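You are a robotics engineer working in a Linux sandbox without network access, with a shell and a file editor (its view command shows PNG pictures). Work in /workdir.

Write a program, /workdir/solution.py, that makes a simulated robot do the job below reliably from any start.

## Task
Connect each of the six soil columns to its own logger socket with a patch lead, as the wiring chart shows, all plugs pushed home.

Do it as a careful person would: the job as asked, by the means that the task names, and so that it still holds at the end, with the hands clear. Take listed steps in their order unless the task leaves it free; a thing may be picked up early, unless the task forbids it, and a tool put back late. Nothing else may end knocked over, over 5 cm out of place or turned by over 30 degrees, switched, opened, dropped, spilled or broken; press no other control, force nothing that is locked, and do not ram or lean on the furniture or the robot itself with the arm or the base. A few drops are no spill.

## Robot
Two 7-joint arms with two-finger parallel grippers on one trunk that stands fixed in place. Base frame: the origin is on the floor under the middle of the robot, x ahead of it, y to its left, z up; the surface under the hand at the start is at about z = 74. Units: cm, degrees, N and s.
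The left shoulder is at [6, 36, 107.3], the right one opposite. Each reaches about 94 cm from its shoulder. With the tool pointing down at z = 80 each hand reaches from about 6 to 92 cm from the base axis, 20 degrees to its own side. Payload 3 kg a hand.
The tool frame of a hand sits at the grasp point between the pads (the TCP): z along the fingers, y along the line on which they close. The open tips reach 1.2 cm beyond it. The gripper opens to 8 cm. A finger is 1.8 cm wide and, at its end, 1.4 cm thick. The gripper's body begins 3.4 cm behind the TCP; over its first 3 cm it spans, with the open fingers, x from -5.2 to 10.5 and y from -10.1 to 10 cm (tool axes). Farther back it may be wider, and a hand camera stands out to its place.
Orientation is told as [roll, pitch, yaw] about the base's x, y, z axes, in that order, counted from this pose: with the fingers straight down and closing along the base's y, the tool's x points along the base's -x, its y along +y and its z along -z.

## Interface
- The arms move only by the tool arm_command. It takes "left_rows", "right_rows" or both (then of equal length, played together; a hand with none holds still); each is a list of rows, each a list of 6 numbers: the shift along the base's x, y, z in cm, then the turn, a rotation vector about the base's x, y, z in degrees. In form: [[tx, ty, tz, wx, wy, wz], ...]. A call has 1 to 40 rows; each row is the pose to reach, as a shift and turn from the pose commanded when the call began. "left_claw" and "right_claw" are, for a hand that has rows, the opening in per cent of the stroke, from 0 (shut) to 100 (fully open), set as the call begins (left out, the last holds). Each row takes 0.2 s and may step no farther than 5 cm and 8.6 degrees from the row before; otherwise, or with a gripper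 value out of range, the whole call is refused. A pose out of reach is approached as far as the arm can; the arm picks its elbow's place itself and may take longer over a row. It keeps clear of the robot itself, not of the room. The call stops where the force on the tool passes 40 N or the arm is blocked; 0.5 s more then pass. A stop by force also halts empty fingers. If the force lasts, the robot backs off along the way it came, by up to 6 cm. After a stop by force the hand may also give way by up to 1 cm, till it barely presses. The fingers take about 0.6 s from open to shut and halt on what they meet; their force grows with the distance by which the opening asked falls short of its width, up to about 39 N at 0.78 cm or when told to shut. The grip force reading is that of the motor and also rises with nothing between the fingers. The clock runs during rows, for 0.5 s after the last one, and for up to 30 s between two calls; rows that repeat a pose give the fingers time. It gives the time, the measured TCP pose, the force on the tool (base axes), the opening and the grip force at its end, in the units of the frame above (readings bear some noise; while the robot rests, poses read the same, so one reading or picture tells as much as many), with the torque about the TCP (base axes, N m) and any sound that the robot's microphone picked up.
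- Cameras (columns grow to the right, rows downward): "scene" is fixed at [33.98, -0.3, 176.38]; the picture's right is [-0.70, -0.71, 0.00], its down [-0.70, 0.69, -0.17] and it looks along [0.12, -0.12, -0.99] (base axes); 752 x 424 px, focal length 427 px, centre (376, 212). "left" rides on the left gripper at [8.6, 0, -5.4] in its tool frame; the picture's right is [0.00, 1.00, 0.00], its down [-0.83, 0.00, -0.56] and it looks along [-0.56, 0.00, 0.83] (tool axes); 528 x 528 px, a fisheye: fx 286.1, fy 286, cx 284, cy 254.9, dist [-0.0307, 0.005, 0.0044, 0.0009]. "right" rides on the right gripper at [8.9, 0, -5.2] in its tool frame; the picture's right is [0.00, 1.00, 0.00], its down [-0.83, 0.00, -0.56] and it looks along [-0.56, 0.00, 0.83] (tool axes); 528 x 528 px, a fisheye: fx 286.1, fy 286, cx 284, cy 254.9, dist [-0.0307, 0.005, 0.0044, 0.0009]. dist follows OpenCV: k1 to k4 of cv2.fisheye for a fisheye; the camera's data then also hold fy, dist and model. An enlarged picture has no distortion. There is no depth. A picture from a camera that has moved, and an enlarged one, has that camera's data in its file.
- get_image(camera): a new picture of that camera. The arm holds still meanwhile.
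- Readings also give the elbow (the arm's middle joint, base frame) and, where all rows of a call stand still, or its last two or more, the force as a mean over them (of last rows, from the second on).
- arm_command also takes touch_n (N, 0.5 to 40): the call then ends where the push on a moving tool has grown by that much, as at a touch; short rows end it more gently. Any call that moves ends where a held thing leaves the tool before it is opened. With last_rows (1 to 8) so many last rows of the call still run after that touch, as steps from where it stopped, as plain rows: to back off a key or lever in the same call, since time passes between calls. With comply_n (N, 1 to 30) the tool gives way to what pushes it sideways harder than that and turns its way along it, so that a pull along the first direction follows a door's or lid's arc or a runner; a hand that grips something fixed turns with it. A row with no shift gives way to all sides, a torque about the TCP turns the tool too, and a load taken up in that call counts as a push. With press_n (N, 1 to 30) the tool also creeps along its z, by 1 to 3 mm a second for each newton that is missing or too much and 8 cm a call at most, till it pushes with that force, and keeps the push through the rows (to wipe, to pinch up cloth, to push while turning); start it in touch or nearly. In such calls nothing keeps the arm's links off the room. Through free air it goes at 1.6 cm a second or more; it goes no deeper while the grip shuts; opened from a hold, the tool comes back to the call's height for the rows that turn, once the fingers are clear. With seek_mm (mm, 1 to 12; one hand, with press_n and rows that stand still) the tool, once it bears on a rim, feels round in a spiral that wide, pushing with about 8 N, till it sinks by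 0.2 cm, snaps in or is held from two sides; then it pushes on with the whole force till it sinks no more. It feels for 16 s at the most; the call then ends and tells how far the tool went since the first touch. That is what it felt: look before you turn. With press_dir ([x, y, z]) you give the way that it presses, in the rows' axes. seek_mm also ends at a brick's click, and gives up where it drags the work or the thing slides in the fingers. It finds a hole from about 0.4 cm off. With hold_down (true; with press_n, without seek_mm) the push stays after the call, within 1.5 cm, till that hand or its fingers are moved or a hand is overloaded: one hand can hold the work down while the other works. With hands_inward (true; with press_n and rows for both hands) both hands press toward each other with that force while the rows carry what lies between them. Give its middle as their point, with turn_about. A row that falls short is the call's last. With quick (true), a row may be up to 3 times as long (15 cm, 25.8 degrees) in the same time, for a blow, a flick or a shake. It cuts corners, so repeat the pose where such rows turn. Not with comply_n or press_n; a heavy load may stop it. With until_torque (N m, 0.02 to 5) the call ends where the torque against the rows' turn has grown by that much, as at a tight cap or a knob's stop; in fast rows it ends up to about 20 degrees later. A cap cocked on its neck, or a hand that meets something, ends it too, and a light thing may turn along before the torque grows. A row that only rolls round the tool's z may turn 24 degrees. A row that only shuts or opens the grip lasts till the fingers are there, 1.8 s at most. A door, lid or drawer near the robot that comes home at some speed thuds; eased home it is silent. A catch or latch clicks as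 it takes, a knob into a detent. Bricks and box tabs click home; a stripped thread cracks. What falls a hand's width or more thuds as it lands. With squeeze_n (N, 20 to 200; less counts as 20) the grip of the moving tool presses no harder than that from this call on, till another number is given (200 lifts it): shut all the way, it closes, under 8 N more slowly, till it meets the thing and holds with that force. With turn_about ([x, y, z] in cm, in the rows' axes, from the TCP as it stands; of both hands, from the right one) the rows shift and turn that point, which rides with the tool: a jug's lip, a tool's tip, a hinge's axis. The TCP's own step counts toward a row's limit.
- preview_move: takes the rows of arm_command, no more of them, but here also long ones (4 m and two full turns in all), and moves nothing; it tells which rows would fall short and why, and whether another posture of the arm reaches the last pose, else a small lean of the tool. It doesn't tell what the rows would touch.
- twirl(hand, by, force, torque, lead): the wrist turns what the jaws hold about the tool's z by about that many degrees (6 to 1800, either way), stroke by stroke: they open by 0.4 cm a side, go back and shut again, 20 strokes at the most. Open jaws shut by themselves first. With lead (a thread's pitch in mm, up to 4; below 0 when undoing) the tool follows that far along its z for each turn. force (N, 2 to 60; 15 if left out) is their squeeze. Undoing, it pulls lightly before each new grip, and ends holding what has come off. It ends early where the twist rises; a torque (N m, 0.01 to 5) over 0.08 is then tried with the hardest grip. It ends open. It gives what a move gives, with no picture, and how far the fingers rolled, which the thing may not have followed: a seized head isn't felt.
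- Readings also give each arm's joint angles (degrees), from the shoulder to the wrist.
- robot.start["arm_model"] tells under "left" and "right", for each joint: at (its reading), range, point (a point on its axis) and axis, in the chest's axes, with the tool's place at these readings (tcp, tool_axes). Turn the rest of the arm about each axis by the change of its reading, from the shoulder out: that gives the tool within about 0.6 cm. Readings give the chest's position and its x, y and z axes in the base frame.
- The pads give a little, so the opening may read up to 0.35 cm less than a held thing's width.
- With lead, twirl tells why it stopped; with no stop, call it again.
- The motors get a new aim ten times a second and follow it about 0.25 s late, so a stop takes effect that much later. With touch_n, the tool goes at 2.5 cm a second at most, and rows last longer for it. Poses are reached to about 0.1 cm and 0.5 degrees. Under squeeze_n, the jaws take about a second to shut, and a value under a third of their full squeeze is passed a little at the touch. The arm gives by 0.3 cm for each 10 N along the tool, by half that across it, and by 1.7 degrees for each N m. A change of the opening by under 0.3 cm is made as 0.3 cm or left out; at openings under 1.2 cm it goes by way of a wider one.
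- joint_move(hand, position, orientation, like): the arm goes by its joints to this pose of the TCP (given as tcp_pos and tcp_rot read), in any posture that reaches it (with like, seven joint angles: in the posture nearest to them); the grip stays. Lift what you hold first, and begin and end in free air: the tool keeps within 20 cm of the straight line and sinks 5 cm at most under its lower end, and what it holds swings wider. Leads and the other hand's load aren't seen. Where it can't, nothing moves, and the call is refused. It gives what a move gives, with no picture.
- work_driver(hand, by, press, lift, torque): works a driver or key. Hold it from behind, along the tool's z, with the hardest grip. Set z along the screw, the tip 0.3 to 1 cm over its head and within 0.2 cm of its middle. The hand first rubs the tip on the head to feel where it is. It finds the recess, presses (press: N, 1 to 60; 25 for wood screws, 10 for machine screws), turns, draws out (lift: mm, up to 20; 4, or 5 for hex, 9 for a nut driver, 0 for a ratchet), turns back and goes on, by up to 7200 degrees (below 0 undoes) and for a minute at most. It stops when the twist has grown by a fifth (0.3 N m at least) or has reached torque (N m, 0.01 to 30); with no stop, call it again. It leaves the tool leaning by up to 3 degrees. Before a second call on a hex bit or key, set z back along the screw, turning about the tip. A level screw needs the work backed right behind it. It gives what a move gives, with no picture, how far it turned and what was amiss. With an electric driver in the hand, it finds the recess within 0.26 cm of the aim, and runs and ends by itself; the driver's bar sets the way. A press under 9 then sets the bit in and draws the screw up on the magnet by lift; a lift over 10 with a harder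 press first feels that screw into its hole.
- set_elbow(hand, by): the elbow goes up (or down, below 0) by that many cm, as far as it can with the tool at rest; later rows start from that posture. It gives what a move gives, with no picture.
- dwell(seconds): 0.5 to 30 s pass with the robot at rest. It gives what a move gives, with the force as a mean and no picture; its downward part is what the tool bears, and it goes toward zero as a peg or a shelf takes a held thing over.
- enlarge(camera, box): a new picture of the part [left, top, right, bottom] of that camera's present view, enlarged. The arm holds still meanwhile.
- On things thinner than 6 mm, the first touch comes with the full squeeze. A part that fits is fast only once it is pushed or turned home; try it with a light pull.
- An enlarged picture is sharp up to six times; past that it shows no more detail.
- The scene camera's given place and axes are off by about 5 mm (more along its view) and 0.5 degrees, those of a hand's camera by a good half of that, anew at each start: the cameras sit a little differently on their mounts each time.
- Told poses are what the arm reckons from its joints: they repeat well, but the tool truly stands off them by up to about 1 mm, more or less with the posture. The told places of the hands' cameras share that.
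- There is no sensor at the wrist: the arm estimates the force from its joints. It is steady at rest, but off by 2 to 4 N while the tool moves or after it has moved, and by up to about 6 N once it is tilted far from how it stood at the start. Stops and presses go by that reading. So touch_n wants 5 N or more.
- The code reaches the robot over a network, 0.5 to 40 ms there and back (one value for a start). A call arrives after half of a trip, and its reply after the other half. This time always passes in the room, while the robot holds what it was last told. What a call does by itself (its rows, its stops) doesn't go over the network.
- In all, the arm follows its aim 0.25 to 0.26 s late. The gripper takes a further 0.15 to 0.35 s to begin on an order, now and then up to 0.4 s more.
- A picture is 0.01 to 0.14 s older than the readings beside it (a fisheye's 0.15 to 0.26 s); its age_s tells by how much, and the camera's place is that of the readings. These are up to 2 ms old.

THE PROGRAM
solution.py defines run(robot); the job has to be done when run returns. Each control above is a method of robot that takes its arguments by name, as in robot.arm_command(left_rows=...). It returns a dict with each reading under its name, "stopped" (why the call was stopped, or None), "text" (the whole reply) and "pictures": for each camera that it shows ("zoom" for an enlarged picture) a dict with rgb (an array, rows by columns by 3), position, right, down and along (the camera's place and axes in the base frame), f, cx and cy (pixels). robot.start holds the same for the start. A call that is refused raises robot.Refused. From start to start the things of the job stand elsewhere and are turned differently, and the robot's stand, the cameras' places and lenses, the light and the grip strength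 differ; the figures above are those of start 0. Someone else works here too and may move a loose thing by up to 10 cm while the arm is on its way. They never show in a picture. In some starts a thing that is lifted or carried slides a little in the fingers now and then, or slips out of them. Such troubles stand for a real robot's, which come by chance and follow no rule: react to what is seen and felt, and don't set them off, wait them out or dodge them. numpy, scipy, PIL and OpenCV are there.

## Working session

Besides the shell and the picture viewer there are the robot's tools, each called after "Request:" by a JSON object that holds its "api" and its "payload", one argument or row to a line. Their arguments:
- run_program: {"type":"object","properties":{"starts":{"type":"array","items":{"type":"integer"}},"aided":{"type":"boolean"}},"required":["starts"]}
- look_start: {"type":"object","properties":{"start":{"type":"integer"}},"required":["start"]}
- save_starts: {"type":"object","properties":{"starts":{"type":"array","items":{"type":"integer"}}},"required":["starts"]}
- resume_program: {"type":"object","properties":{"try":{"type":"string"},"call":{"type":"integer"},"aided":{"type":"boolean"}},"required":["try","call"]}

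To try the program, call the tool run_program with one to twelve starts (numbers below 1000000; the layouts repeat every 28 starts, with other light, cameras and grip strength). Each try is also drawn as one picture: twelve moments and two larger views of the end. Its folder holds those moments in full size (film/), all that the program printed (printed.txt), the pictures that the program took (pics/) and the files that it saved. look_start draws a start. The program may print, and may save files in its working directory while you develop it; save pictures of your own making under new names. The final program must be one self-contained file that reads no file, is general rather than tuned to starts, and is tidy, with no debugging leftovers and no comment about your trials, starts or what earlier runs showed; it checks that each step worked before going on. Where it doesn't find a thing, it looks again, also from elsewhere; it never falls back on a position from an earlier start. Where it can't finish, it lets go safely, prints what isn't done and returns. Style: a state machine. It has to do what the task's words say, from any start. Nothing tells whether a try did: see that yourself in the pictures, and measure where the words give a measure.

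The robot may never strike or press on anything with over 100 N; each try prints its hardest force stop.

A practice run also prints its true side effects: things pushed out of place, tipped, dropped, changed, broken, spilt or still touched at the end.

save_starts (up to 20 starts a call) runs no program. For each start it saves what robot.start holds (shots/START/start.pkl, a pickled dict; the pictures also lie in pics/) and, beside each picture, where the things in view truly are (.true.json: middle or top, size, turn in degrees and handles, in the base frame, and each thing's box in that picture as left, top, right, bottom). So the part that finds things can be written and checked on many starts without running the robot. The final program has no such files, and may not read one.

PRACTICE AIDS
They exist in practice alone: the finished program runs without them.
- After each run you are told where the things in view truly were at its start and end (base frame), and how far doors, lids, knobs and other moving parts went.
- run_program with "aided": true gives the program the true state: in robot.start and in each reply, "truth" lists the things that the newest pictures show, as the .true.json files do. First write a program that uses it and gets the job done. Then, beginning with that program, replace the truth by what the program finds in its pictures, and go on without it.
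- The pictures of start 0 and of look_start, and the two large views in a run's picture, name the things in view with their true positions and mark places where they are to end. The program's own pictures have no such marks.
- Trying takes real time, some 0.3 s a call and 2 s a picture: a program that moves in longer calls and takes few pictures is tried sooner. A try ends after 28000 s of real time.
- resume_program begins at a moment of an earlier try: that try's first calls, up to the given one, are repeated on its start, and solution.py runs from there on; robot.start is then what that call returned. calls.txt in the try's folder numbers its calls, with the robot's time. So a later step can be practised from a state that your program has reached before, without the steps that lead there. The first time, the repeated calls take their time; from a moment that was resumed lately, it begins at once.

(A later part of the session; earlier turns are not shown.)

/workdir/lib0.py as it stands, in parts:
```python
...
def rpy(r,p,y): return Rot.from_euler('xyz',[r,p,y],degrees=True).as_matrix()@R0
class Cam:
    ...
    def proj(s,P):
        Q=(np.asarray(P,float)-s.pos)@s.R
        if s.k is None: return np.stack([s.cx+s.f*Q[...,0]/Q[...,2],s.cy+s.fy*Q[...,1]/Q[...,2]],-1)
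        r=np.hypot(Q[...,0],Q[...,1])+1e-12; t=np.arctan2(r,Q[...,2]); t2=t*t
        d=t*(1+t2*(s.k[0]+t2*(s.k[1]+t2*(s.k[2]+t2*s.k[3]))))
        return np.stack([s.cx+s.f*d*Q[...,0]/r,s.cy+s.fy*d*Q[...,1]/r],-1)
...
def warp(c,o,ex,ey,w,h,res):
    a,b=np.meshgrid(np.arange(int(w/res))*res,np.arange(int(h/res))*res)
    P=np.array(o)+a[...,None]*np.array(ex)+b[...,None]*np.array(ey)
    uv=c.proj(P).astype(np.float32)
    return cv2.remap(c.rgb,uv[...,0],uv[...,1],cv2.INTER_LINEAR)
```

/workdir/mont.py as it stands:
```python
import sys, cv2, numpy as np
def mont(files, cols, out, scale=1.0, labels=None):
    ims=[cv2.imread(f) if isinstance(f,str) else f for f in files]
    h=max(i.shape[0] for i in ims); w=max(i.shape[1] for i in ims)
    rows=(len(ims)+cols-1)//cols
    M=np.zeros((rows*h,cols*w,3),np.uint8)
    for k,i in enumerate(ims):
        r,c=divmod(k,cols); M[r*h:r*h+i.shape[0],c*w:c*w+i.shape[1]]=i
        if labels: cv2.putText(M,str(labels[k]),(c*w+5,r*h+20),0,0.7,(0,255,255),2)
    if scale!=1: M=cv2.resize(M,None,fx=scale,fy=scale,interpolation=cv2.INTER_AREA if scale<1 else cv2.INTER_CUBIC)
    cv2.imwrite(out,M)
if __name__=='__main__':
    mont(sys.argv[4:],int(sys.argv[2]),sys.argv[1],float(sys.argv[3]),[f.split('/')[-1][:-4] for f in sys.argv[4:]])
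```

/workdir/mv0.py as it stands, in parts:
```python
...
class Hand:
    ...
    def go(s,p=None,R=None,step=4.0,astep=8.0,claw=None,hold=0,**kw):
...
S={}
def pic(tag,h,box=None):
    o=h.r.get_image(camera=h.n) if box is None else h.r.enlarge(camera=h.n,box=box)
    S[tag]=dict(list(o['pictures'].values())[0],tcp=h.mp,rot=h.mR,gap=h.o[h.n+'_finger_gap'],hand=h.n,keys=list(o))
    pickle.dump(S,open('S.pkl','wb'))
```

View /workdir/v/a.png

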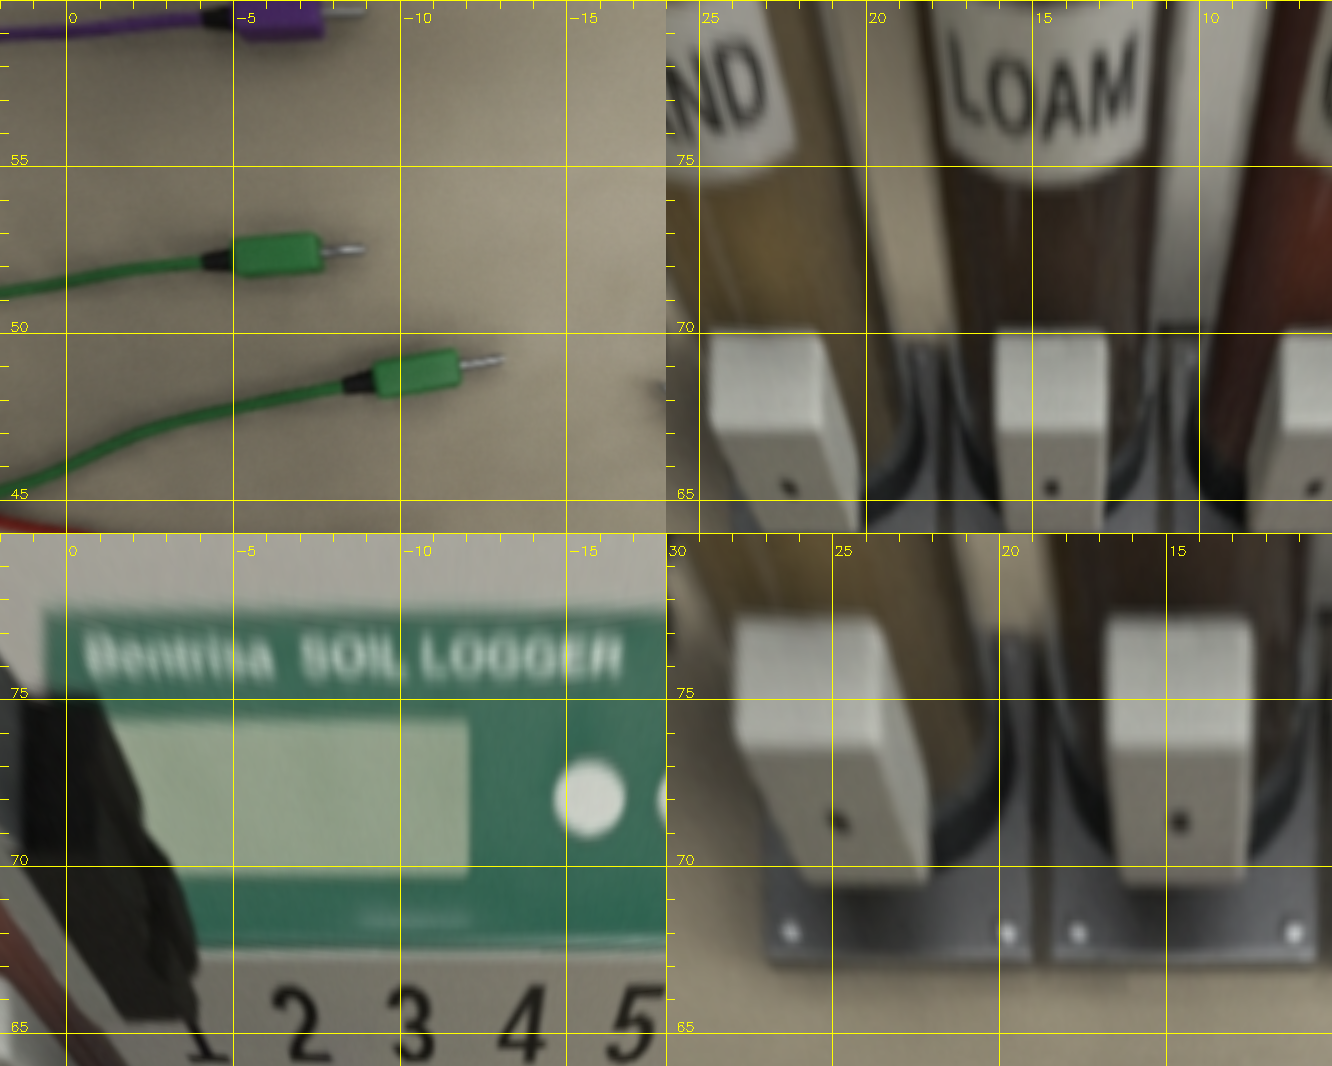

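```bash
cd /workdir; cat lib0.py mv0.py > solution.py; cat >> solution.py <<'E'
def scene(tag,robot,P,w=14):
    c=Cam(robot.start['pictures']['scene']); uv=c.proj(P); r=w*c.f/np.linalg.norm(c.pos-P)
    o=robot.get_image(camera='scene'); S[tag]=dict(o['pictures']['scene'])
def run(robot):
    L=Hand(robot,'left'); R=Hand(robot,'right')
    R.go([50,-38,100])
    for tilt in (0,15):
        for y in (14.5,-12):
            L.go([58,y,90],rpy(0,-tilt,0),claw=0); L.go([60,y,79.3]); L.go([67,y,79.3],step=0.4,touch_n=6); L.go([58,y,80]); L.go([56,y,90])
    L.go([52.35,-6.3,84],rpy(0,-15,-87),claw=32); pic('pre0',L)
    L.go([52.35,-6.3,78],hold=2); pic('pre1',L)
    L.go([52.35,-6.3,75.7],step=1,hold=1); pic('pre2',L)
    L.go([52.35,-6.3,74.7],step=0.2,touch_n=6)
    L.go(L.p+[0,0,0.15])
    L.go(claw=0,hold=6); pic('grasp',L); pic('graspz',L,[214,270,354,410])
    z=L.mp[2]; dz=z-74.6
    L.go([52.35,-6.3,84]); pic('lift',L);  pic('liftz',L,[214,270,354,410])
    L.go([55,6,84],rpy(0,-15,0)); 
    R.go([58,-12,92],rpy(0,0,90)); R.go([55,-11,82])
    L.go([62.5,5.98,78.5+dz],step=2,hold=2); pic('front',L); pic('frontz',L,[214,270,354,410]); pic('side',R); pic('sidez',R,[150,300,330,480])
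    L.go([63.9,5.98,78.5+dz],step=0.5,hold=1); pic('side1z',R,[150,300,330,480])
    L.go(hold=2,press_n=20,press_dir=[1,0,0],seek_mm=4); pic('side2z',R,[150,300,330,480]); pic('inz',L,[214,270,354,410])
    L.go(claw=28,hold=4); pic('openz',L,[214,270,354,410])
    L.go(L.p+[-1,0,4],step=2); L.go(L.p+[-5,0,6]); pic('after',L); pic('side3z',R,[150,300,330,480]);pic('side3',R)
    R.go([50,-30,100],rpy(0,0,0))
    L.go([52,0,100],rpy(0,0,0),claw=100); pic('over',L)
E
```

```text
(no output)
```

Request:
{"api": "run_program", "payload": {
  "starts": [0]
}}

```text
start 0: the program ran to its end; ended at 73 s after 58 calls; force stops 0; side effects: none; picture: runs/006_start0/film.png
truly, at the start (base frame, cm): red patch lead middle [42.8, 5.7, 74.3]; red jack plug middle [38.5, -8.5, 74.6], turned 82.0 degrees; red jack plug middle [42.5, -9.1, 74.6], turned -121.0 degrees; yellow patch lead middle [34.9, -39.2, 73.4]; yellow jack plug middle [40.4, -25.5, 74.6], turned -68.0 degrees; yellow jack plug middle [43.9, -27.5, 74.6], turned -46.0 degrees; green patch lead middle [46.3, 5.1, 74.5]; green jack plug middle [48.9, -10.7, 74.6], turned 157.0 degrees; green jack plug middle [52.4, -6.5, 74.6], turned 2.0 degrees; blue patch lead middle [46.1, -35.1, 74.3]; blue jack plug middle [47.3, -20.1, 74.6], turned 107.0 degrees; blue jack plug middle [50.9, -21.9, 74.6], turned 18.0 degrees; purple patch lead middle [61.0, 8.2, 74.3]; purple jack plug middle [59.7, -6.5, 74.6], turned 124.0 degrees; purple jack plug middle [63.7, -6.3, 74.6], turned 68.0 degrees; orange patch lead middle [63.5, -40.0, 74.3]
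truly, at the end (base frame, cm): red patch lead middle [42.9, 5.7, 74.3]; red jack plug middle [38.5, -8.5, 74.6], turned 91.0 degrees; red jack plug middle [42.5, -9.1, 74.6], turned 89.0 degrees; yellow patch lead middle [34.9, -39.2, 73.4]; yellow jack plug middle [40.4, -25.5, 74.6], turned -68.0 degrees; yellow jack plug middle [43.9, -27.5, 74.6], turned -46.0 degrees; green patch lead middle [47.5, 6.8, 75.4]; green jack plug middle [48.5, -9.6, 74.6], turned -95.0 degrees; green jack plug middle [65.7, 6.0, 78.5], turned -81.0 degrees; blue patch lead middle [46.1, -35.1, 74.3]; blue jack plug middle [47.3, -20.1, 74.6], turned 107.0 degrees; blue jack plug middle [50.9, -21.9, 74.6], turned 18.0 degrees; purple patch lead middle [61.0, 8.2, 74.3]; purple jack plug middle [59.7, -6.5, 74.6], turned 124.0 degrees; purple jack plug middle [63.7, -6.3, 74.6], turned 68.0 degrees; orange patch lead middle [63.5, -40.0, 74.3]
```

```bash
cd /workdir; grep -E "touch|press|0 *\]? ?$" runs/006_start0/log.txt | cut -c1-420; sed -n 25,32p runs/006_start0/log.txt | cut -c1-200; python3 - <<'E'
from lib0 import *; from mont import *
S=pickle.load(open('runs/006_start0/S.pkl','rb'))
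ks=['pre1','graspz','liftz','front','frontz','side','sidez','side2z','openz','after','side3','over']
mont([S[k]['rgb'][::-1,::-1,::-1] for k in ks],4,'v/b.png',0.85,ks)
E
```

```text
go left [67.  14.5 79.3] {'touch_n': 6} t 6.8 -> [64.16 14.52 79.4 ] [0.1, 0.1, 0.1] F [-2.6, -0.9, -0.8] gap 0.0 27.9 stopped in row 13 (left hand): the force on the tool changed by as much as was asked; the commanded pose now lies on the row's line, as far along as the tool got ["stopped in row 13 (left hand): the force on the tool changed by as much as was asked; the commanded pose now lies on the row's line, as f
go left [ 67.  -12.   79.3] {'touch_n': 6} t 15.8 -> [ 65.3  -11.99  79.28] [-0.2, -0.3, 0.1] F [-2.1, 0.1, -1.5] gap 0.0 28.2 stopped in row 15 (left hand): the force on the tool changed by as much as was asked; the commanded pose now lies on the row's line, as far along as the tool got ["stopped in row 15 (left hand): the force on the tool changed by as much as was asked; the commanded pose now lies on the row's li
go left [67.  14.5 79.3] {'touch_n': 6} t 24.6 -> [65.52 14.55 79.22] [0.3, -15.2, 0.0] F [1.1, -1.7, -0.4] gap 0.0 28.3 stopped in row 16 (left hand): the force on the tool changed by as much as was asked; the commanded pose now lies on the row's line, as far along as the tool got ["stopped in row 16 (left hand): the force on the tool changed by as much as was asked; the commanded pose now lies on the row's line, as
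go left [ 67.  -12.   79.3] {'touch_n': 6} t 35.2 -> [ 65.8  -12.04  79.36] [0.2, -14.5, -0.1] F [-1.5, -1.1, 0.3] gap 0.0 28.1 stopped in row 17 (left hand): the force on the tool changed by as much as was asked; the commanded pose now lies on the row's line, as far along as the tool got ["stopped in row 17 (left hand): the force on the tool changed by as much as was asked; the commanded pose now lies on the row's l
go left [52.35 -6.3  74.7 ] {'touch_n': 6} t 44.0 -> [52.4  -6.29 75.38] [-0.4, -15.3, -87.2] F [-1.4, -0.2, 0.5] gap 2.6 0.1 stopped in row 4 (left hand): the force on the tool changed by as much as was asked; the commanded pose now lies on the row's line, as far along as the tool got ["stopped in row 4 (left hand): the force on the tool changed by as much as was asked; the commanded pose now lies on the row's line,
go left [63.9   5.98 79.42] {'press_n': 20, 'press_dir': [1, 0, 0], 'seek_mm': 4} t 63.6 -> [65.5   5.98 79.41] [0.6, -14.8, 0.2] F [-6.3, 1.0, -0.3] gap 1.12 38.8 stopped in row 3 (left hand): it sank and bears again, or is held from two sides; the commanded pose is now the measured one ['the left tool went since the first touch: [0.71, -0.02, -0.01]', 'stopped in row 3 (left hand): it sank and bears again, or is he
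go left [52.35 -6.3  74.7 ] {'touch_n': 6} t 44.0 -> [52.4  -6.29 75.38] [-0.4, -15.3, -87.2] F [-1.4, -0.2, 0.5] gap 2.6 0.1 stopped in row 4 (left hand): the force on the tool changed by as much as 
go left [52.4  -6.29 75.53] {} t 44.7 -> [52.38 -6.26 75.52] [-0.4, -15.4, -87.2] F [-1.2, -0.6, 0.8] gap 2.6 0.2 None []
go left [52.4  -6.29 75.53] {} t 47.0 -> [52.38 -6.26 75.52] [-0.4, -15.4, -87.2] F [-1.1, -0.5, 1.0] gap 1.12 38.7 None []
go left [52.35 -6.3  84.  ] {} t 48.1 -> [52.29 -6.31 83.93] [-0.5, -15.3, -87.2] F [-0.6, -2.0, -2.1] gap 1.12 39.0 None []
go left [55  6 84] {} t 51.1 -> [54.95  5.92 83.99] [0.1, -15.2, -0.1] F [2.6, -3.6, -1.1] gap 1.12 38.9 None []
go right [ 58 -12  92] {} t 54.8 -> [ 57.95 -12.1   92.04] [0.0, -0.1, 89.9] F [-0.3, -0.5, 0.1] gap 8.0 0.0 None []
go right [ 55 -11  82] {} t 56.6 -> [ 54.95 -10.96  82.08] [0.0, -0.1, 89.9] F [0.7, -0.8, 0.6] gap 8.0 0.1 None []
go left [62.5   5.98 79.42] {} t 58.5 -> [62.42  5.97 79.42] [-0.2, -14.8, -0.1] F [0.5, -1.9, -0.8] gap 1.12 38.6 None []
```

View /workdir/v/b.png

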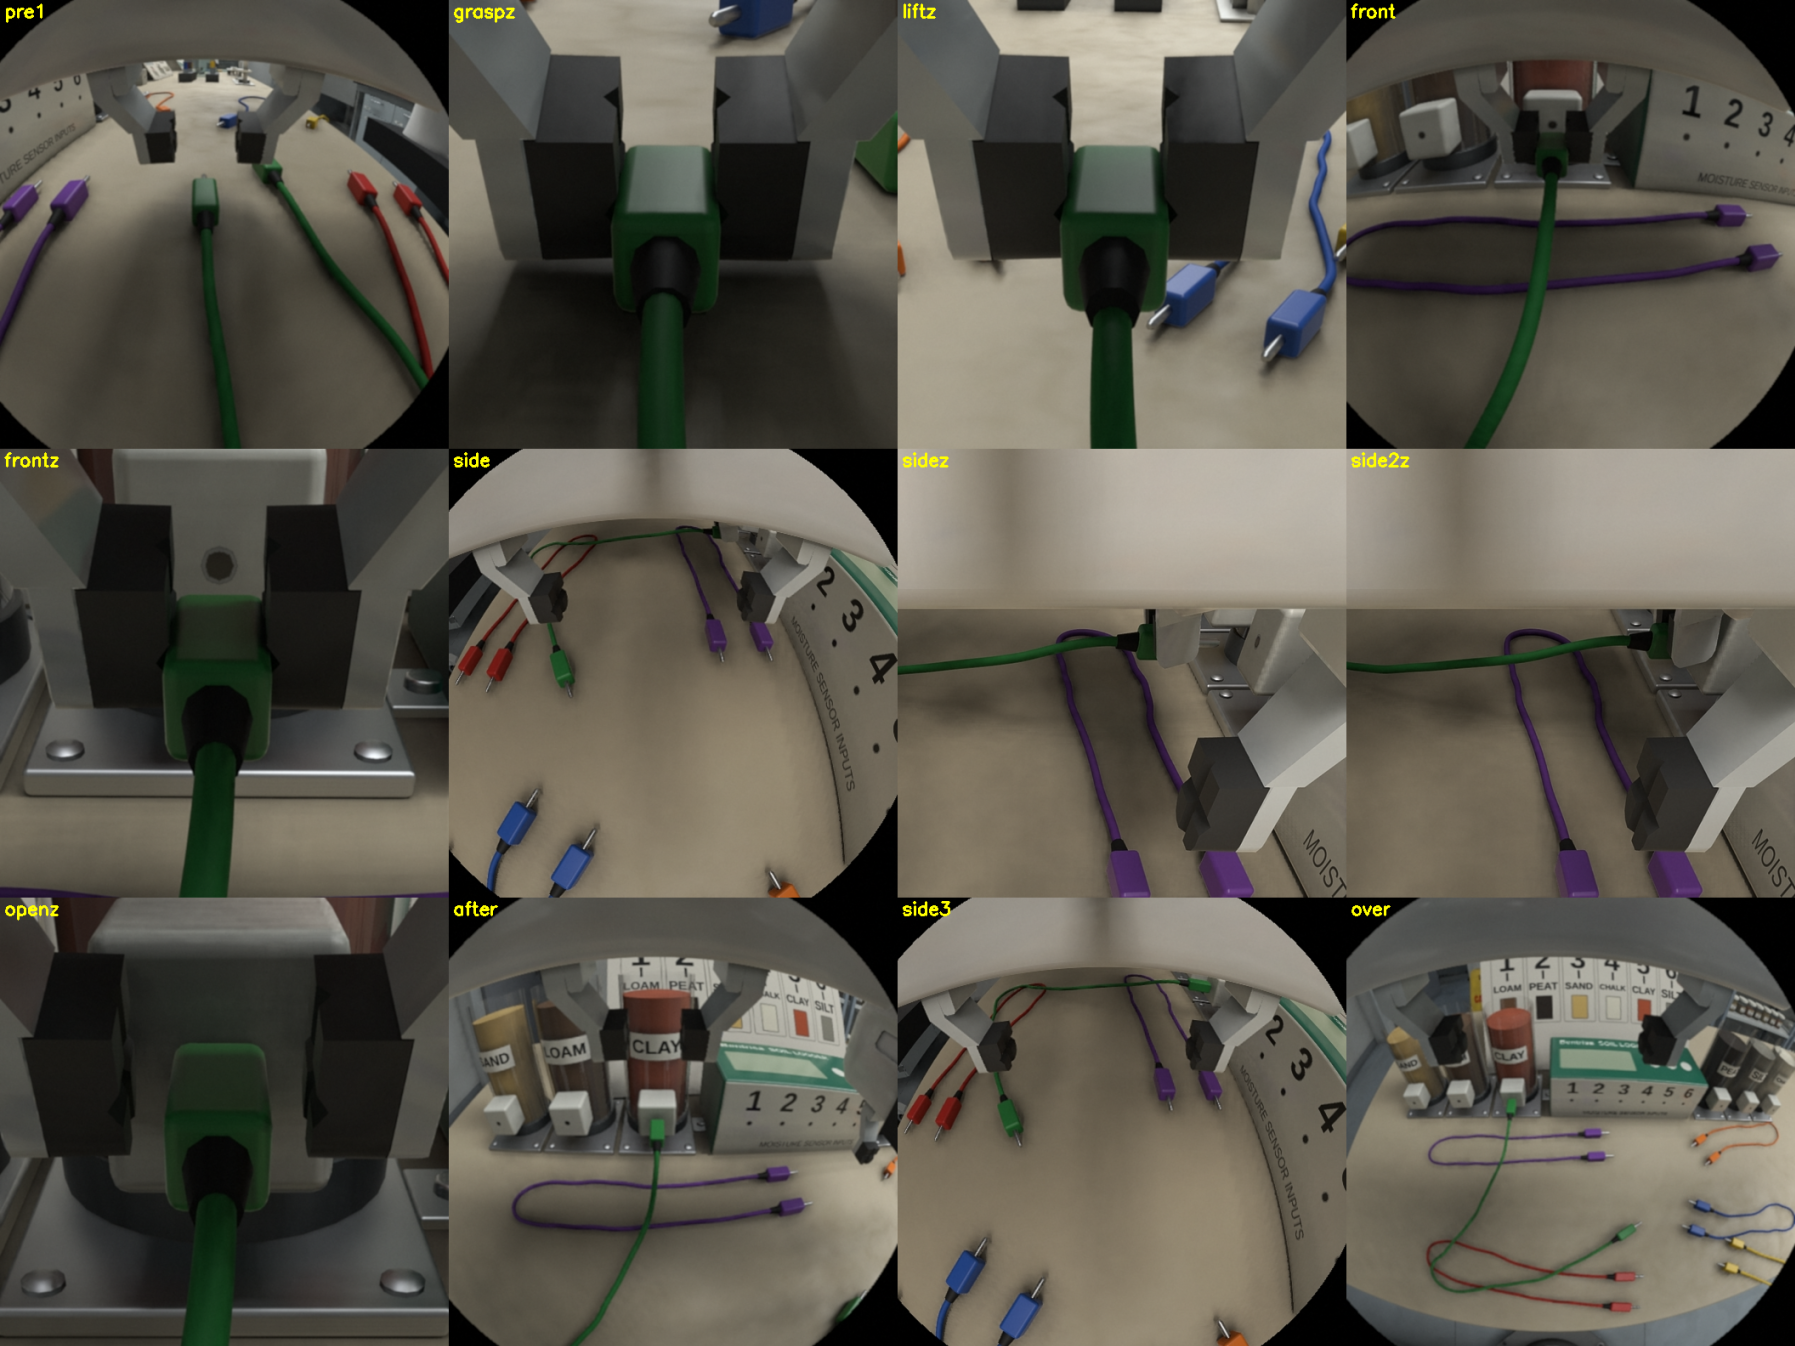

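```bash
cd /workdir; cat > t4.py <<'E'
from lib0 import *
import json
def coarse(cams):
    res=0.25; x0,y0,w,h=25,-70,80,140
    acc=np.zeros((int(w/res),int(h/res)),np.float32)
    for c in cams:
        im=warp(c,[x0,y0,83],[0,1,0],[1,0,0],h,w,res)
        hsv=cv2.cvtColor(im.astype(np.float32)/255,cv2.COLOR_RGB2HSV)
        g=(hsv[...,0]>135)&(hsv[...,0]<190)&(hsv[...,1]>0.33)&(hsv[...,2]>0.13)
        acc+=g
    best=(0,)
    a,b=np.mgrid[-60:61,-60:61]*res
    for yaw in np.arange(-40,41,1.0):
        cs,sn=np.cos(np.radians(yaw)),np.sin(np.radians(yaw)); u=a*cs+b*sn; v=-a*sn+b*cs
        inn=(u>0)&(u<9)&(abs(v)<12); band=(u>-1.5)&(u<10.5)&(abs(v)<13.5)
        T=(inn*2.0-band).astype(np.float32)
        r=cv2.filter2D(acc,-1,T); i,j=np.unravel_index(r.argmax(),r.shape)
        if r[i,j]>best[0]: best=(r[i,j]*res*res,x0+i*res,y0+j*res,yaw) if r[i,j]*res*res>best[0] else best
    return best
import matplotlib; matplotlib.use('Agg')
E
python3 -c "import matplotlib" ; sed -i '$d' t4.py; cat >> t4.py <<'E'
from mont import *
ims=[]; RIG={}
for i in range(28):
    s=pickle.load(open(f'shots/{i}/start.pkl','rb'))
    cams=[Cam(s['pictures'][n]) for n in ('left','right')]
    sc,x,y,yaw=coarse(cams); RIG[i]=(x,y,yaw)
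    eu=np.array([np.cos(np.radians(yaw)),np.sin(np.radians(yaw)),0]); ev=np.array([-eu[1],eu[0],0]); o=np.array([x,y,74.3])
    T={}
    for c in ('scene','left','right'):
        for t in json.load(open(f'shots/{i}/pics/000_{c}.true.json'))['things']:
            if 'plug' in t['name']: T[tuple(t['centre'])]=t['name'][0]
    print(i,round(sc),x,y,yaw,' '.join(f"{n}{-(np.array(p)-o)@eu:.0f}" for p,n in T.items()))
    a=warp(cams[0],o+eu*3+ev*42,-ev,-eu,84,38,0.2); b=warp(cams[1],o+eu*3+ev*42,-ev,-eu,84,38,0.2)
    a[:,210:]=b[:,210:]; a=a[...,::-1].copy(); cv2.line(a,(0,15),(420,15),(0,255,255)); cv2.line(a,(0,70),(420,70),(255,255,255)); ims.append(a)
mont(ims,4,'v/a.png',1.1,range(28)); pickle.dump(RIG,open('rig.pkl','wb'))
E
python3 t4.py
```

```text
0 232 66.75 -12.25 -1.0 r28 r24 y26 y23 g18 g14 b19 b16 p7 p3
1 228 72.25 -12.5 -1.0 r29 r25 y26 y23 g19 g14 b19 b16 p10 p6
2 197 76.75 2.5 -1.0 r27 r23 y27 y23 g17 g13 b19 b15 p6 p2
3 228 72.75 -16.75 1.0 r28 r24 y28 y25 g23 g17 b20 b16 p12 p8
4 222 67.25 -2.25 -1.0 r25 r21 y21 y17 g21 g17 b8 b4 p10 p6
5 211 77.25 -12.25 -1.0 r27 r23 y27 y23 g20 g17 b19 b16 p11 p7
6 207 76.25 -7.75 1.0 r27 r23 y26 y22 g18 g14 b21 b16 p6 p3
7 214 72.25 -6.75 -1.0 r29 r25 y28 y24 g19 g15 b20 b16 p8 p4
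8 168 76.5 2.75 1.0 r26 r22 y29 y25 g18 g14 b19 b15 p12 p8
9 208 67.0 -16.75 -1.0 r26 r22 y28 y24 g19 g15 b18 b14 p9 p6
10 220 76.25 -2.75 1.0 r27 r23 y27 y23 g20 g17 b18 b14 p8 p4
11 215 77.25 -2.0 -1.0 r26 r22 y27 y24 g19 g15 b19 b14 p11 p6
12 215 71.75 -12.5 1.0 r20 r16 y27 y23 g21 g17 b19 b15 p8 p4
13 233 67.0 -1.75 -1.0 r25 r21 y24 y20 g22 g18 b20 b16 p7 p3
14 218 77.0 -12.5 1.0 r25 r22 y28 y24 g18 g14 b19 b16 p8 p4
15 116 71.5 -16.75 -3.0 r26 r22 y19 y15 g17 g14 b20 b17 p10 p6
16 225 72.0 -18.25 1.0 r28 r24 y29 y26 g16 g12 b20 b16 p16 p12
17 226 67.5 -16.75 -1.0 r27 r23 y29 y25 g22 g18 b20 b16 p7 p4
18 243 72.0 1.5 1.0 r28 r24 y17 y14 g21 g17 b23 b19 p6 p2
19 213 72.5 -7.75 2.0 r29 r25 y22 y18 g19 g15 b19 b15 p7 p3
20 248 72.25 -2.0 1.0 r29 r25 y27 y24 g20 g16 b19 b15 p6 p2
21 208 77.0 2.75 1.0 r28 r24 y28 y24 g18 g14 b19 b15 p6 p2
22 210 72.25 -7.5 1.0 r27 r23 y28 y25 g17 g13 b21 b16 p9 p6
23 208 77.0 -11.75 3.0 r26 r23 y26 y22 g18 g14 b21 b17 p7 p4
24 212 71.75 -12.75 1.0 r25 r21 y26 y22 g17 g13 b20 b16 p7 p4
25 161 71.75 -7.5 1.0 r26 r23 y25 y22 g18 g14 b17 b13 p5 p2
26 155 76.75 -17.25 1.0 r29 r25 y25 y22 g20 g16 b23 b19 p6 p2
27 188 67.0 -17.5 -1.0 r28 r24 y27 y24 g22 g18 b20 b16 p6 p2Traceback (most recent call last):
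  File "<string>", line 1, in <module>
    import matplotlib
ModuleNotFoundError: No module named 'matplotlib'
```

View /workdir/v/a.png

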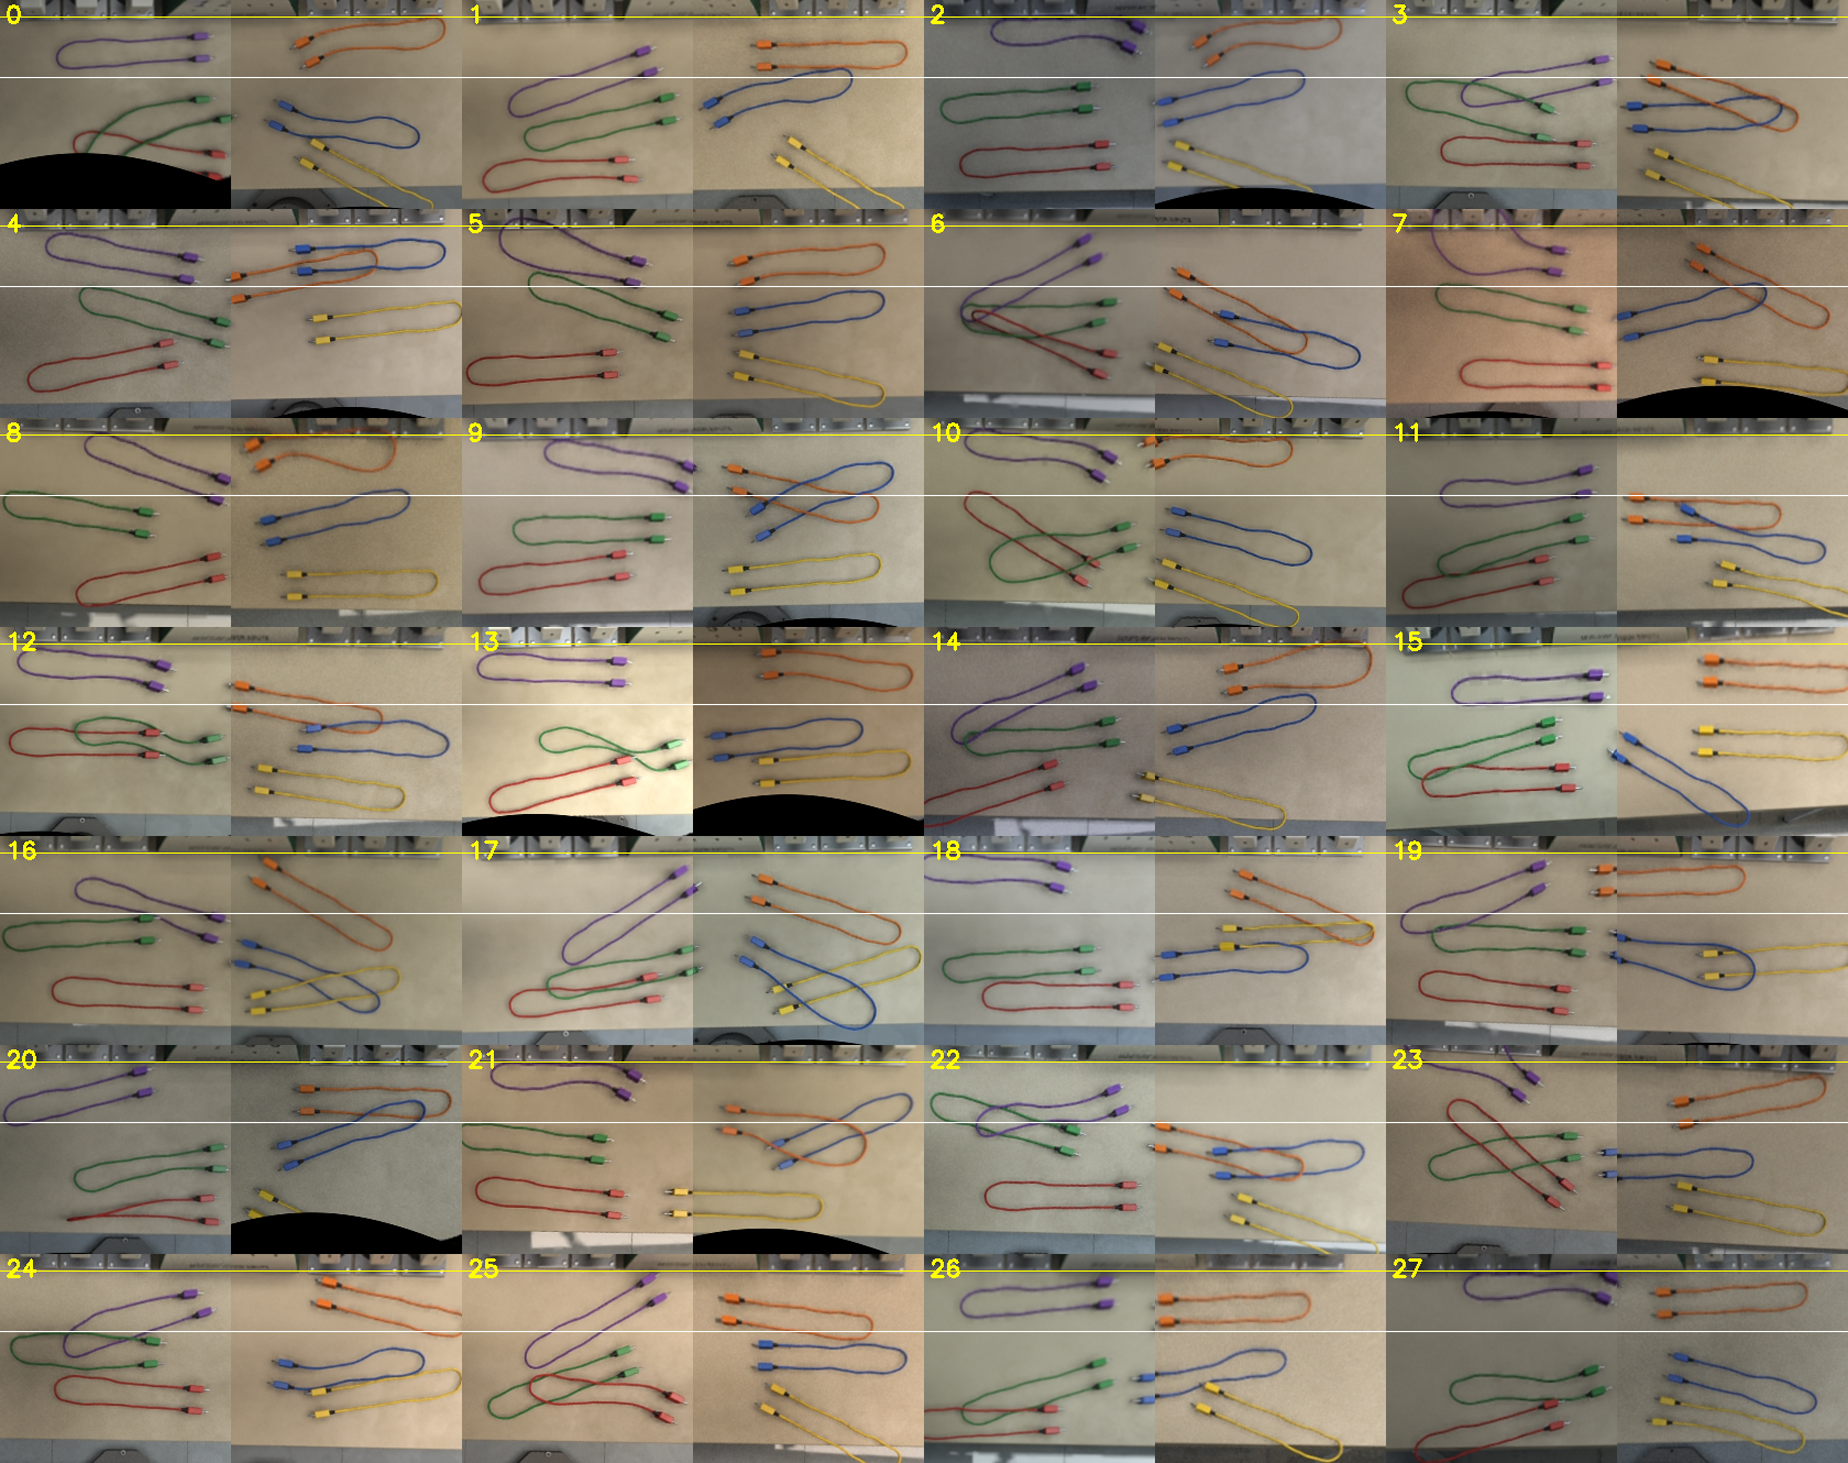

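```bash
cd /workdir; sed -i 's/o\[.stopped.\],extra)/(o["stopped"] or "")[:70],[e for e in extra if not e.startswith("stopped")])/' mv0.py; cat lib0.py mv0.py > solution.py; cat >> solution.py <<'E'
def run(robot):
    L=Hand(robot,'left'); R=Hand(robot,'right')
    L.go([50,8,100],rpy(0,0,0),claw=0); R.go([50,-14,108],rpy(0,0,0)); R.go([50,-14,106],rpy(0,-45,90)); pic('h1',R)
    L.go(R=rpy(0,0,-90));pic('h2',R); L.go(R=rpy(0,0,0)); R.go([50,-40,105],rpy(0,0,0))
    for tilt in (20,25,30):
        L.go([54,25,82],rpy(0,-tilt,0)); L.go([54,25,78]); L.go([54,25,74],step=0.3,touch_n=6); L.go([54,25,82])
    for tilt,y,z in ((0,14.5,83),(0,18.7,83),(0,30,83),(0,-12,77),(15,14.5,83),(15,-12,77),(15,30,83)):
        L.go([58,y,90],rpy(0,-tilt,0)); L.go([60,y,z]); L.go([69,y,z],step=0.4,touch_n=6); L.go([58,y,z+1]); L.go([56,y,90])
    L.go([60.1,-6.3,84],rpy(0,-10,0)); pic('q0',L); L.go([60.1,-6.3,77.2]);  L.go([60.1,-6.3,75.8],step=0.2,touch_n=6); pic('q1',L)
    L.go(L.p+[0,0,-0.12],hold=2)
    L.go(L.p+[-2,0,0],step=0.5); pic('q2',L)
    L.go(L.p+[-2,0,0],rpy(0,-10,30),step=0.5,astep=4); pic('q3',L)
    L.go(L.p+[0,0,8]); pic('q4',L)
    L.go([64.3,-6.1,84],rpy(0,-15,0)); L.go([64.3,-6.1,77.2]);  L.go([64.3,-6.1,75.8],step=0.2,touch_n=6); pic('q5',L)
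    L.go(L.p+[-5,0,0],step=0.4,press_n=5); pic('q6',L)
    L.go(L.p+[-3,0,10]); pic('q7',L)
E
```

```text
(no output)
```

Request:
{"api": "run_program", "payload": {
  "starts": [0]
}}

```text
start 0: the program ran to its end; ended at 119 s after 75 calls; force stops 1, the hardest at 40 N; side effects: none; picture: runs/007_start0/film.png
truly, at the start (base frame, cm): red patch lead middle [42.8, 5.7, 74.3]; red jack plug middle [38.5, -8.5, 74.6], turned 82.0 degrees; red jack plug middle [42.5, -9.1, 74.6], turned -121.0 degrees; yellow patch lead middle [34.9, -39.2, 73.4]; yellow jack plug middle [40.4, -25.5, 74.6], turned -68.0 degrees; yellow jack plug middle [43.9, -27.5, 74.6], turned -46.0 degrees; green patch lead middle [46.3, 5.1, 74.5]; green jack plug middle [48.9, -10.7, 74.6], turned 157.0 degrees; green jack plug middle [52.4, -6.5, 74.6], turned 2.0 degrees; blue patch lead middle [46.1, -35.1, 74.3]; blue jack plug middle [47.3, -20.1, 74.6], turned 107.0 degrees; blue jack plug middle [50.9, -21.9, 74.6], turned 18.0 degrees; purple patch lead middle [61.0, 8.2, 74.3]; purple jack plug middle [59.7, -6.5, 74.6], turned 124.0 degrees; purple jack plug middle [63.7, -6.3, 74.6], turned 68.0 degrees; orange patch lead middle [63.5, -40.0, 74.3]
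truly, at the end (base frame, cm): red patch lead middle [42.8, 5.7, 74.3]; red jack plug middle [38.5, -8.5, 74.6], turned 82.0 degrees; red jack plug middle [42.5, -9.1, 74.6], turned -121.0 degrees; yellow patch lead middle [34.9, -39.2, 73.4]; yellow jack plug middle [40.4, -25.5, 74.6], turned -68.0 degrees; yellow jack plug middle [43.9, -27.5, 74.6], turned -46.0 degrees; green patch lead middle [46.3, 5.1, 74.5]; green jack plug middle [48.9, -10.7, 74.6], turned 157.0 degrees; green jack plug middle [52.4, -6.5, 74.6], turned 2.0 degrees; blue patch lead middle [46.1, -35.1, 74.3]; blue jack plug middle [47.3, -20.1, 74.6], turned 107.0 degrees; blue jack plug middle [50.9, -21.9, 74.6], turned 18.0 degrees; purple patch lead middle [60.7, 8.3, 74.3]; purple jack plug middle [58.1, -6.4, 74.6], turned 23.0 degrees; purple jack plug middle [63.7, -6.3, 74.6], turned 79.0 degrees; orange patch lead middle [63.5, -40.0, 74.3]
```

```bash
cd /workdir; grep -E "touch" runs/007_start0/log.txt | cut -c1-130 | head -10; tail -13 runs/007_start0/log.txt | cut -c1-220; python3 - <<'E'
from lib0 import *; from mont import *
S=pickle.load(open('runs/007_start0/S.pkl','rb'))
ks=['h1','h2','q1','q2','q3','q4','q5','q6']
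mont([S[k]['rgb'][::-1,::-1,::-1] for k in ks],4,'v/b.png',0.85,ks)
E
```

```text
go left [54 25 74] {'touch_n': 6} t 20.8 -> [54.   25.08 75.4 ] [0.1, -20.1, -0.1] F [1.4, -0.5, -0.4] gap 0.0 27.6 stopped in row
go left [54 25 74] {'touch_n': 6} t 26.1 -> [53.98 24.93 75.44] [0.0, -24.9, 0.0] F [0.8, -1.6, 1.7] gap 0.0 27.7 stopped in row 1
go left [54 25 74] {'touch_n': 6} t 32.1 -> [54.04 25.11 75.46] [-0.1, -30.1, 0.0] F [0.1, -1.4, -1.2] gap 0.0 27.9 stopped in row
go left [69.  14.5 83. ] {'touch_n': 6} t 39.0 -> [64.17 14.39 82.92] [-0.1, 0.1, 0.2] F [-1.3, -0.7, -0.8] gap 0.0 27.7 stopped i
go left [69.  18.7 83. ] {'touch_n': 6} t 46.4 -> [65.51 18.68 83.05] [0.1, -0.1, -0.2] F [-0.3, -1.3, -0.6] gap 0.0 28.5 stopped 
go left [69 30 83] {'touch_n': 6} t 55.8 -> [67.64 29.99 83.06] [-0.1, -0.2, -0.2] F [-2.0, -1.2, -0.2] gap 0.0 28.0 stopped in ro
go left [ 69 -12  77] {'touch_n': 6} t 66.0 -> [ 61.77 -12.01  77.1 ] [0.2, 0.0, 0.2] F [-2.3, -0.4, -1.6] gap 0.0 27.8 stopped in
go left [69.  14.5 83. ] {'touch_n': 6} t 74.8 -> [65.51 14.56 82.86] [-0.1, -14.9, 0.1] F [-0.1, -1.1, -1.2] gap 0.0 27.9 stopped
go left [ 69 -12  77] {'touch_n': 6} t 84.5 -> [ 63.11 -11.99  76.96] [-0.1, -14.9, 0.1] F [-1.0, -1.7, 0.2] gap 0.0 27.9 stopped 
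go left [69 30 83] {'touch_n': 6} t 97.2 -> [68.7  29.96 83.06] [-0.2, -14.9, 0.0] F [-0.7, -1.3, -1.1] gap 0.0 28.1 stopped in ro
go left [56 30 90] {} t 99.2 -> [55.98 30.08 89.97] [-0.1, -14.8, 0.1] F [1.2, -2.5, -1.2] gap 0.0 28.2  []
go left [60.1 -6.3 84. ] {} t 101.7 -> [60.03 -6.27 83.93] [0.6, -10.1, -0.2] F [0.4, -0.9, -0.6] gap 0.0 28.1  []
go left [60.1 -6.3 77.2] {} t 102.8 -> [60.06 -6.25 77.2 ] [0.5, -10.2, -0.3] F [0.1, -1.3, -0.3] gap 0.0 28.1  []
go left [60.1 -6.3 75.8] {'touch_n': 6} t 104.8 -> [60.12 -6.3  76.51] [0.4, -10.2, -0.3] F [0.4, -2.1, 0.0] gap 0.0 27.9 stopped in row 7 (left hand): the force on the tool changed by as much []
go left [60.12 -6.3  76.39] {} t 105.9 -> [60.12 -6.31 76.5 ] [0.4, -10.2, -0.3] F [0.3, -1.8, 2.3] gap 0.0 27.7  []
go left [58.12 -6.3  76.39] {} t 107.2 -> [58.08 -6.24 76.33] [0.4, -10.2, -0.3] F [0.8, -0.4, -2.1] gap 0.0 27.9  []
go left [56.12 -6.3  76.39] {} t 109.3 -> [56.07 -6.28 76.39] [-0.3, -9.8, 30.2] F [-0.1, -2.6, -1.8] gap 0.0 27.6  []
go left [56.12 -6.3  84.39] {} t 110.2 -> [56.03 -6.27 84.33] [-0.3, -9.8, 30.0] F [-0.2, -1.4, -1.1] gap 0.0 27.4  []
go left [64.3 -6.1 84. ] {} t 111.7 -> [64.27 -6.07 83.98] [0.1, -15.0, 0.0] F [1.6, -1.0, -1.2] gap 0.0 28.2  []
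go left [64.3 -6.1 77.2] {} t 112.9 -> [64.19 -6.1  77.54] [0.4, -15.0, 0.0] F [-1.0, -1.6, 0.7] gap 0.99 0.1 stopped in row 2 (left hand): the force on the tool passed its limit a []
go left [64.3 -6.1 75.8] {'touch_n': 6} t 114.1 -> [64.24 -6.11 77.56] [0.4, -15.1, 0.0] F [-0.1, -2.1, 0.0] gap 0.0 0.0 stopped in row 4 (left hand): the force on the tool changed by as much []
go left [59.24 -6.11 77.56] {'press_n': 5} t 117.2 -> [59.89 -6.03 75.39] [0.4, -15.0, 0.0] F [1.7, -1.4, 1.2] gap 0.0 0.0  []
go left [56.89 -6.03 85.39] {} t 118.5 -> [56.76 -6.05 85.28] [0.4, -14.9, 0.0] F [0.4, -0.3, -1.5] gap 0.0 0.1  []
```

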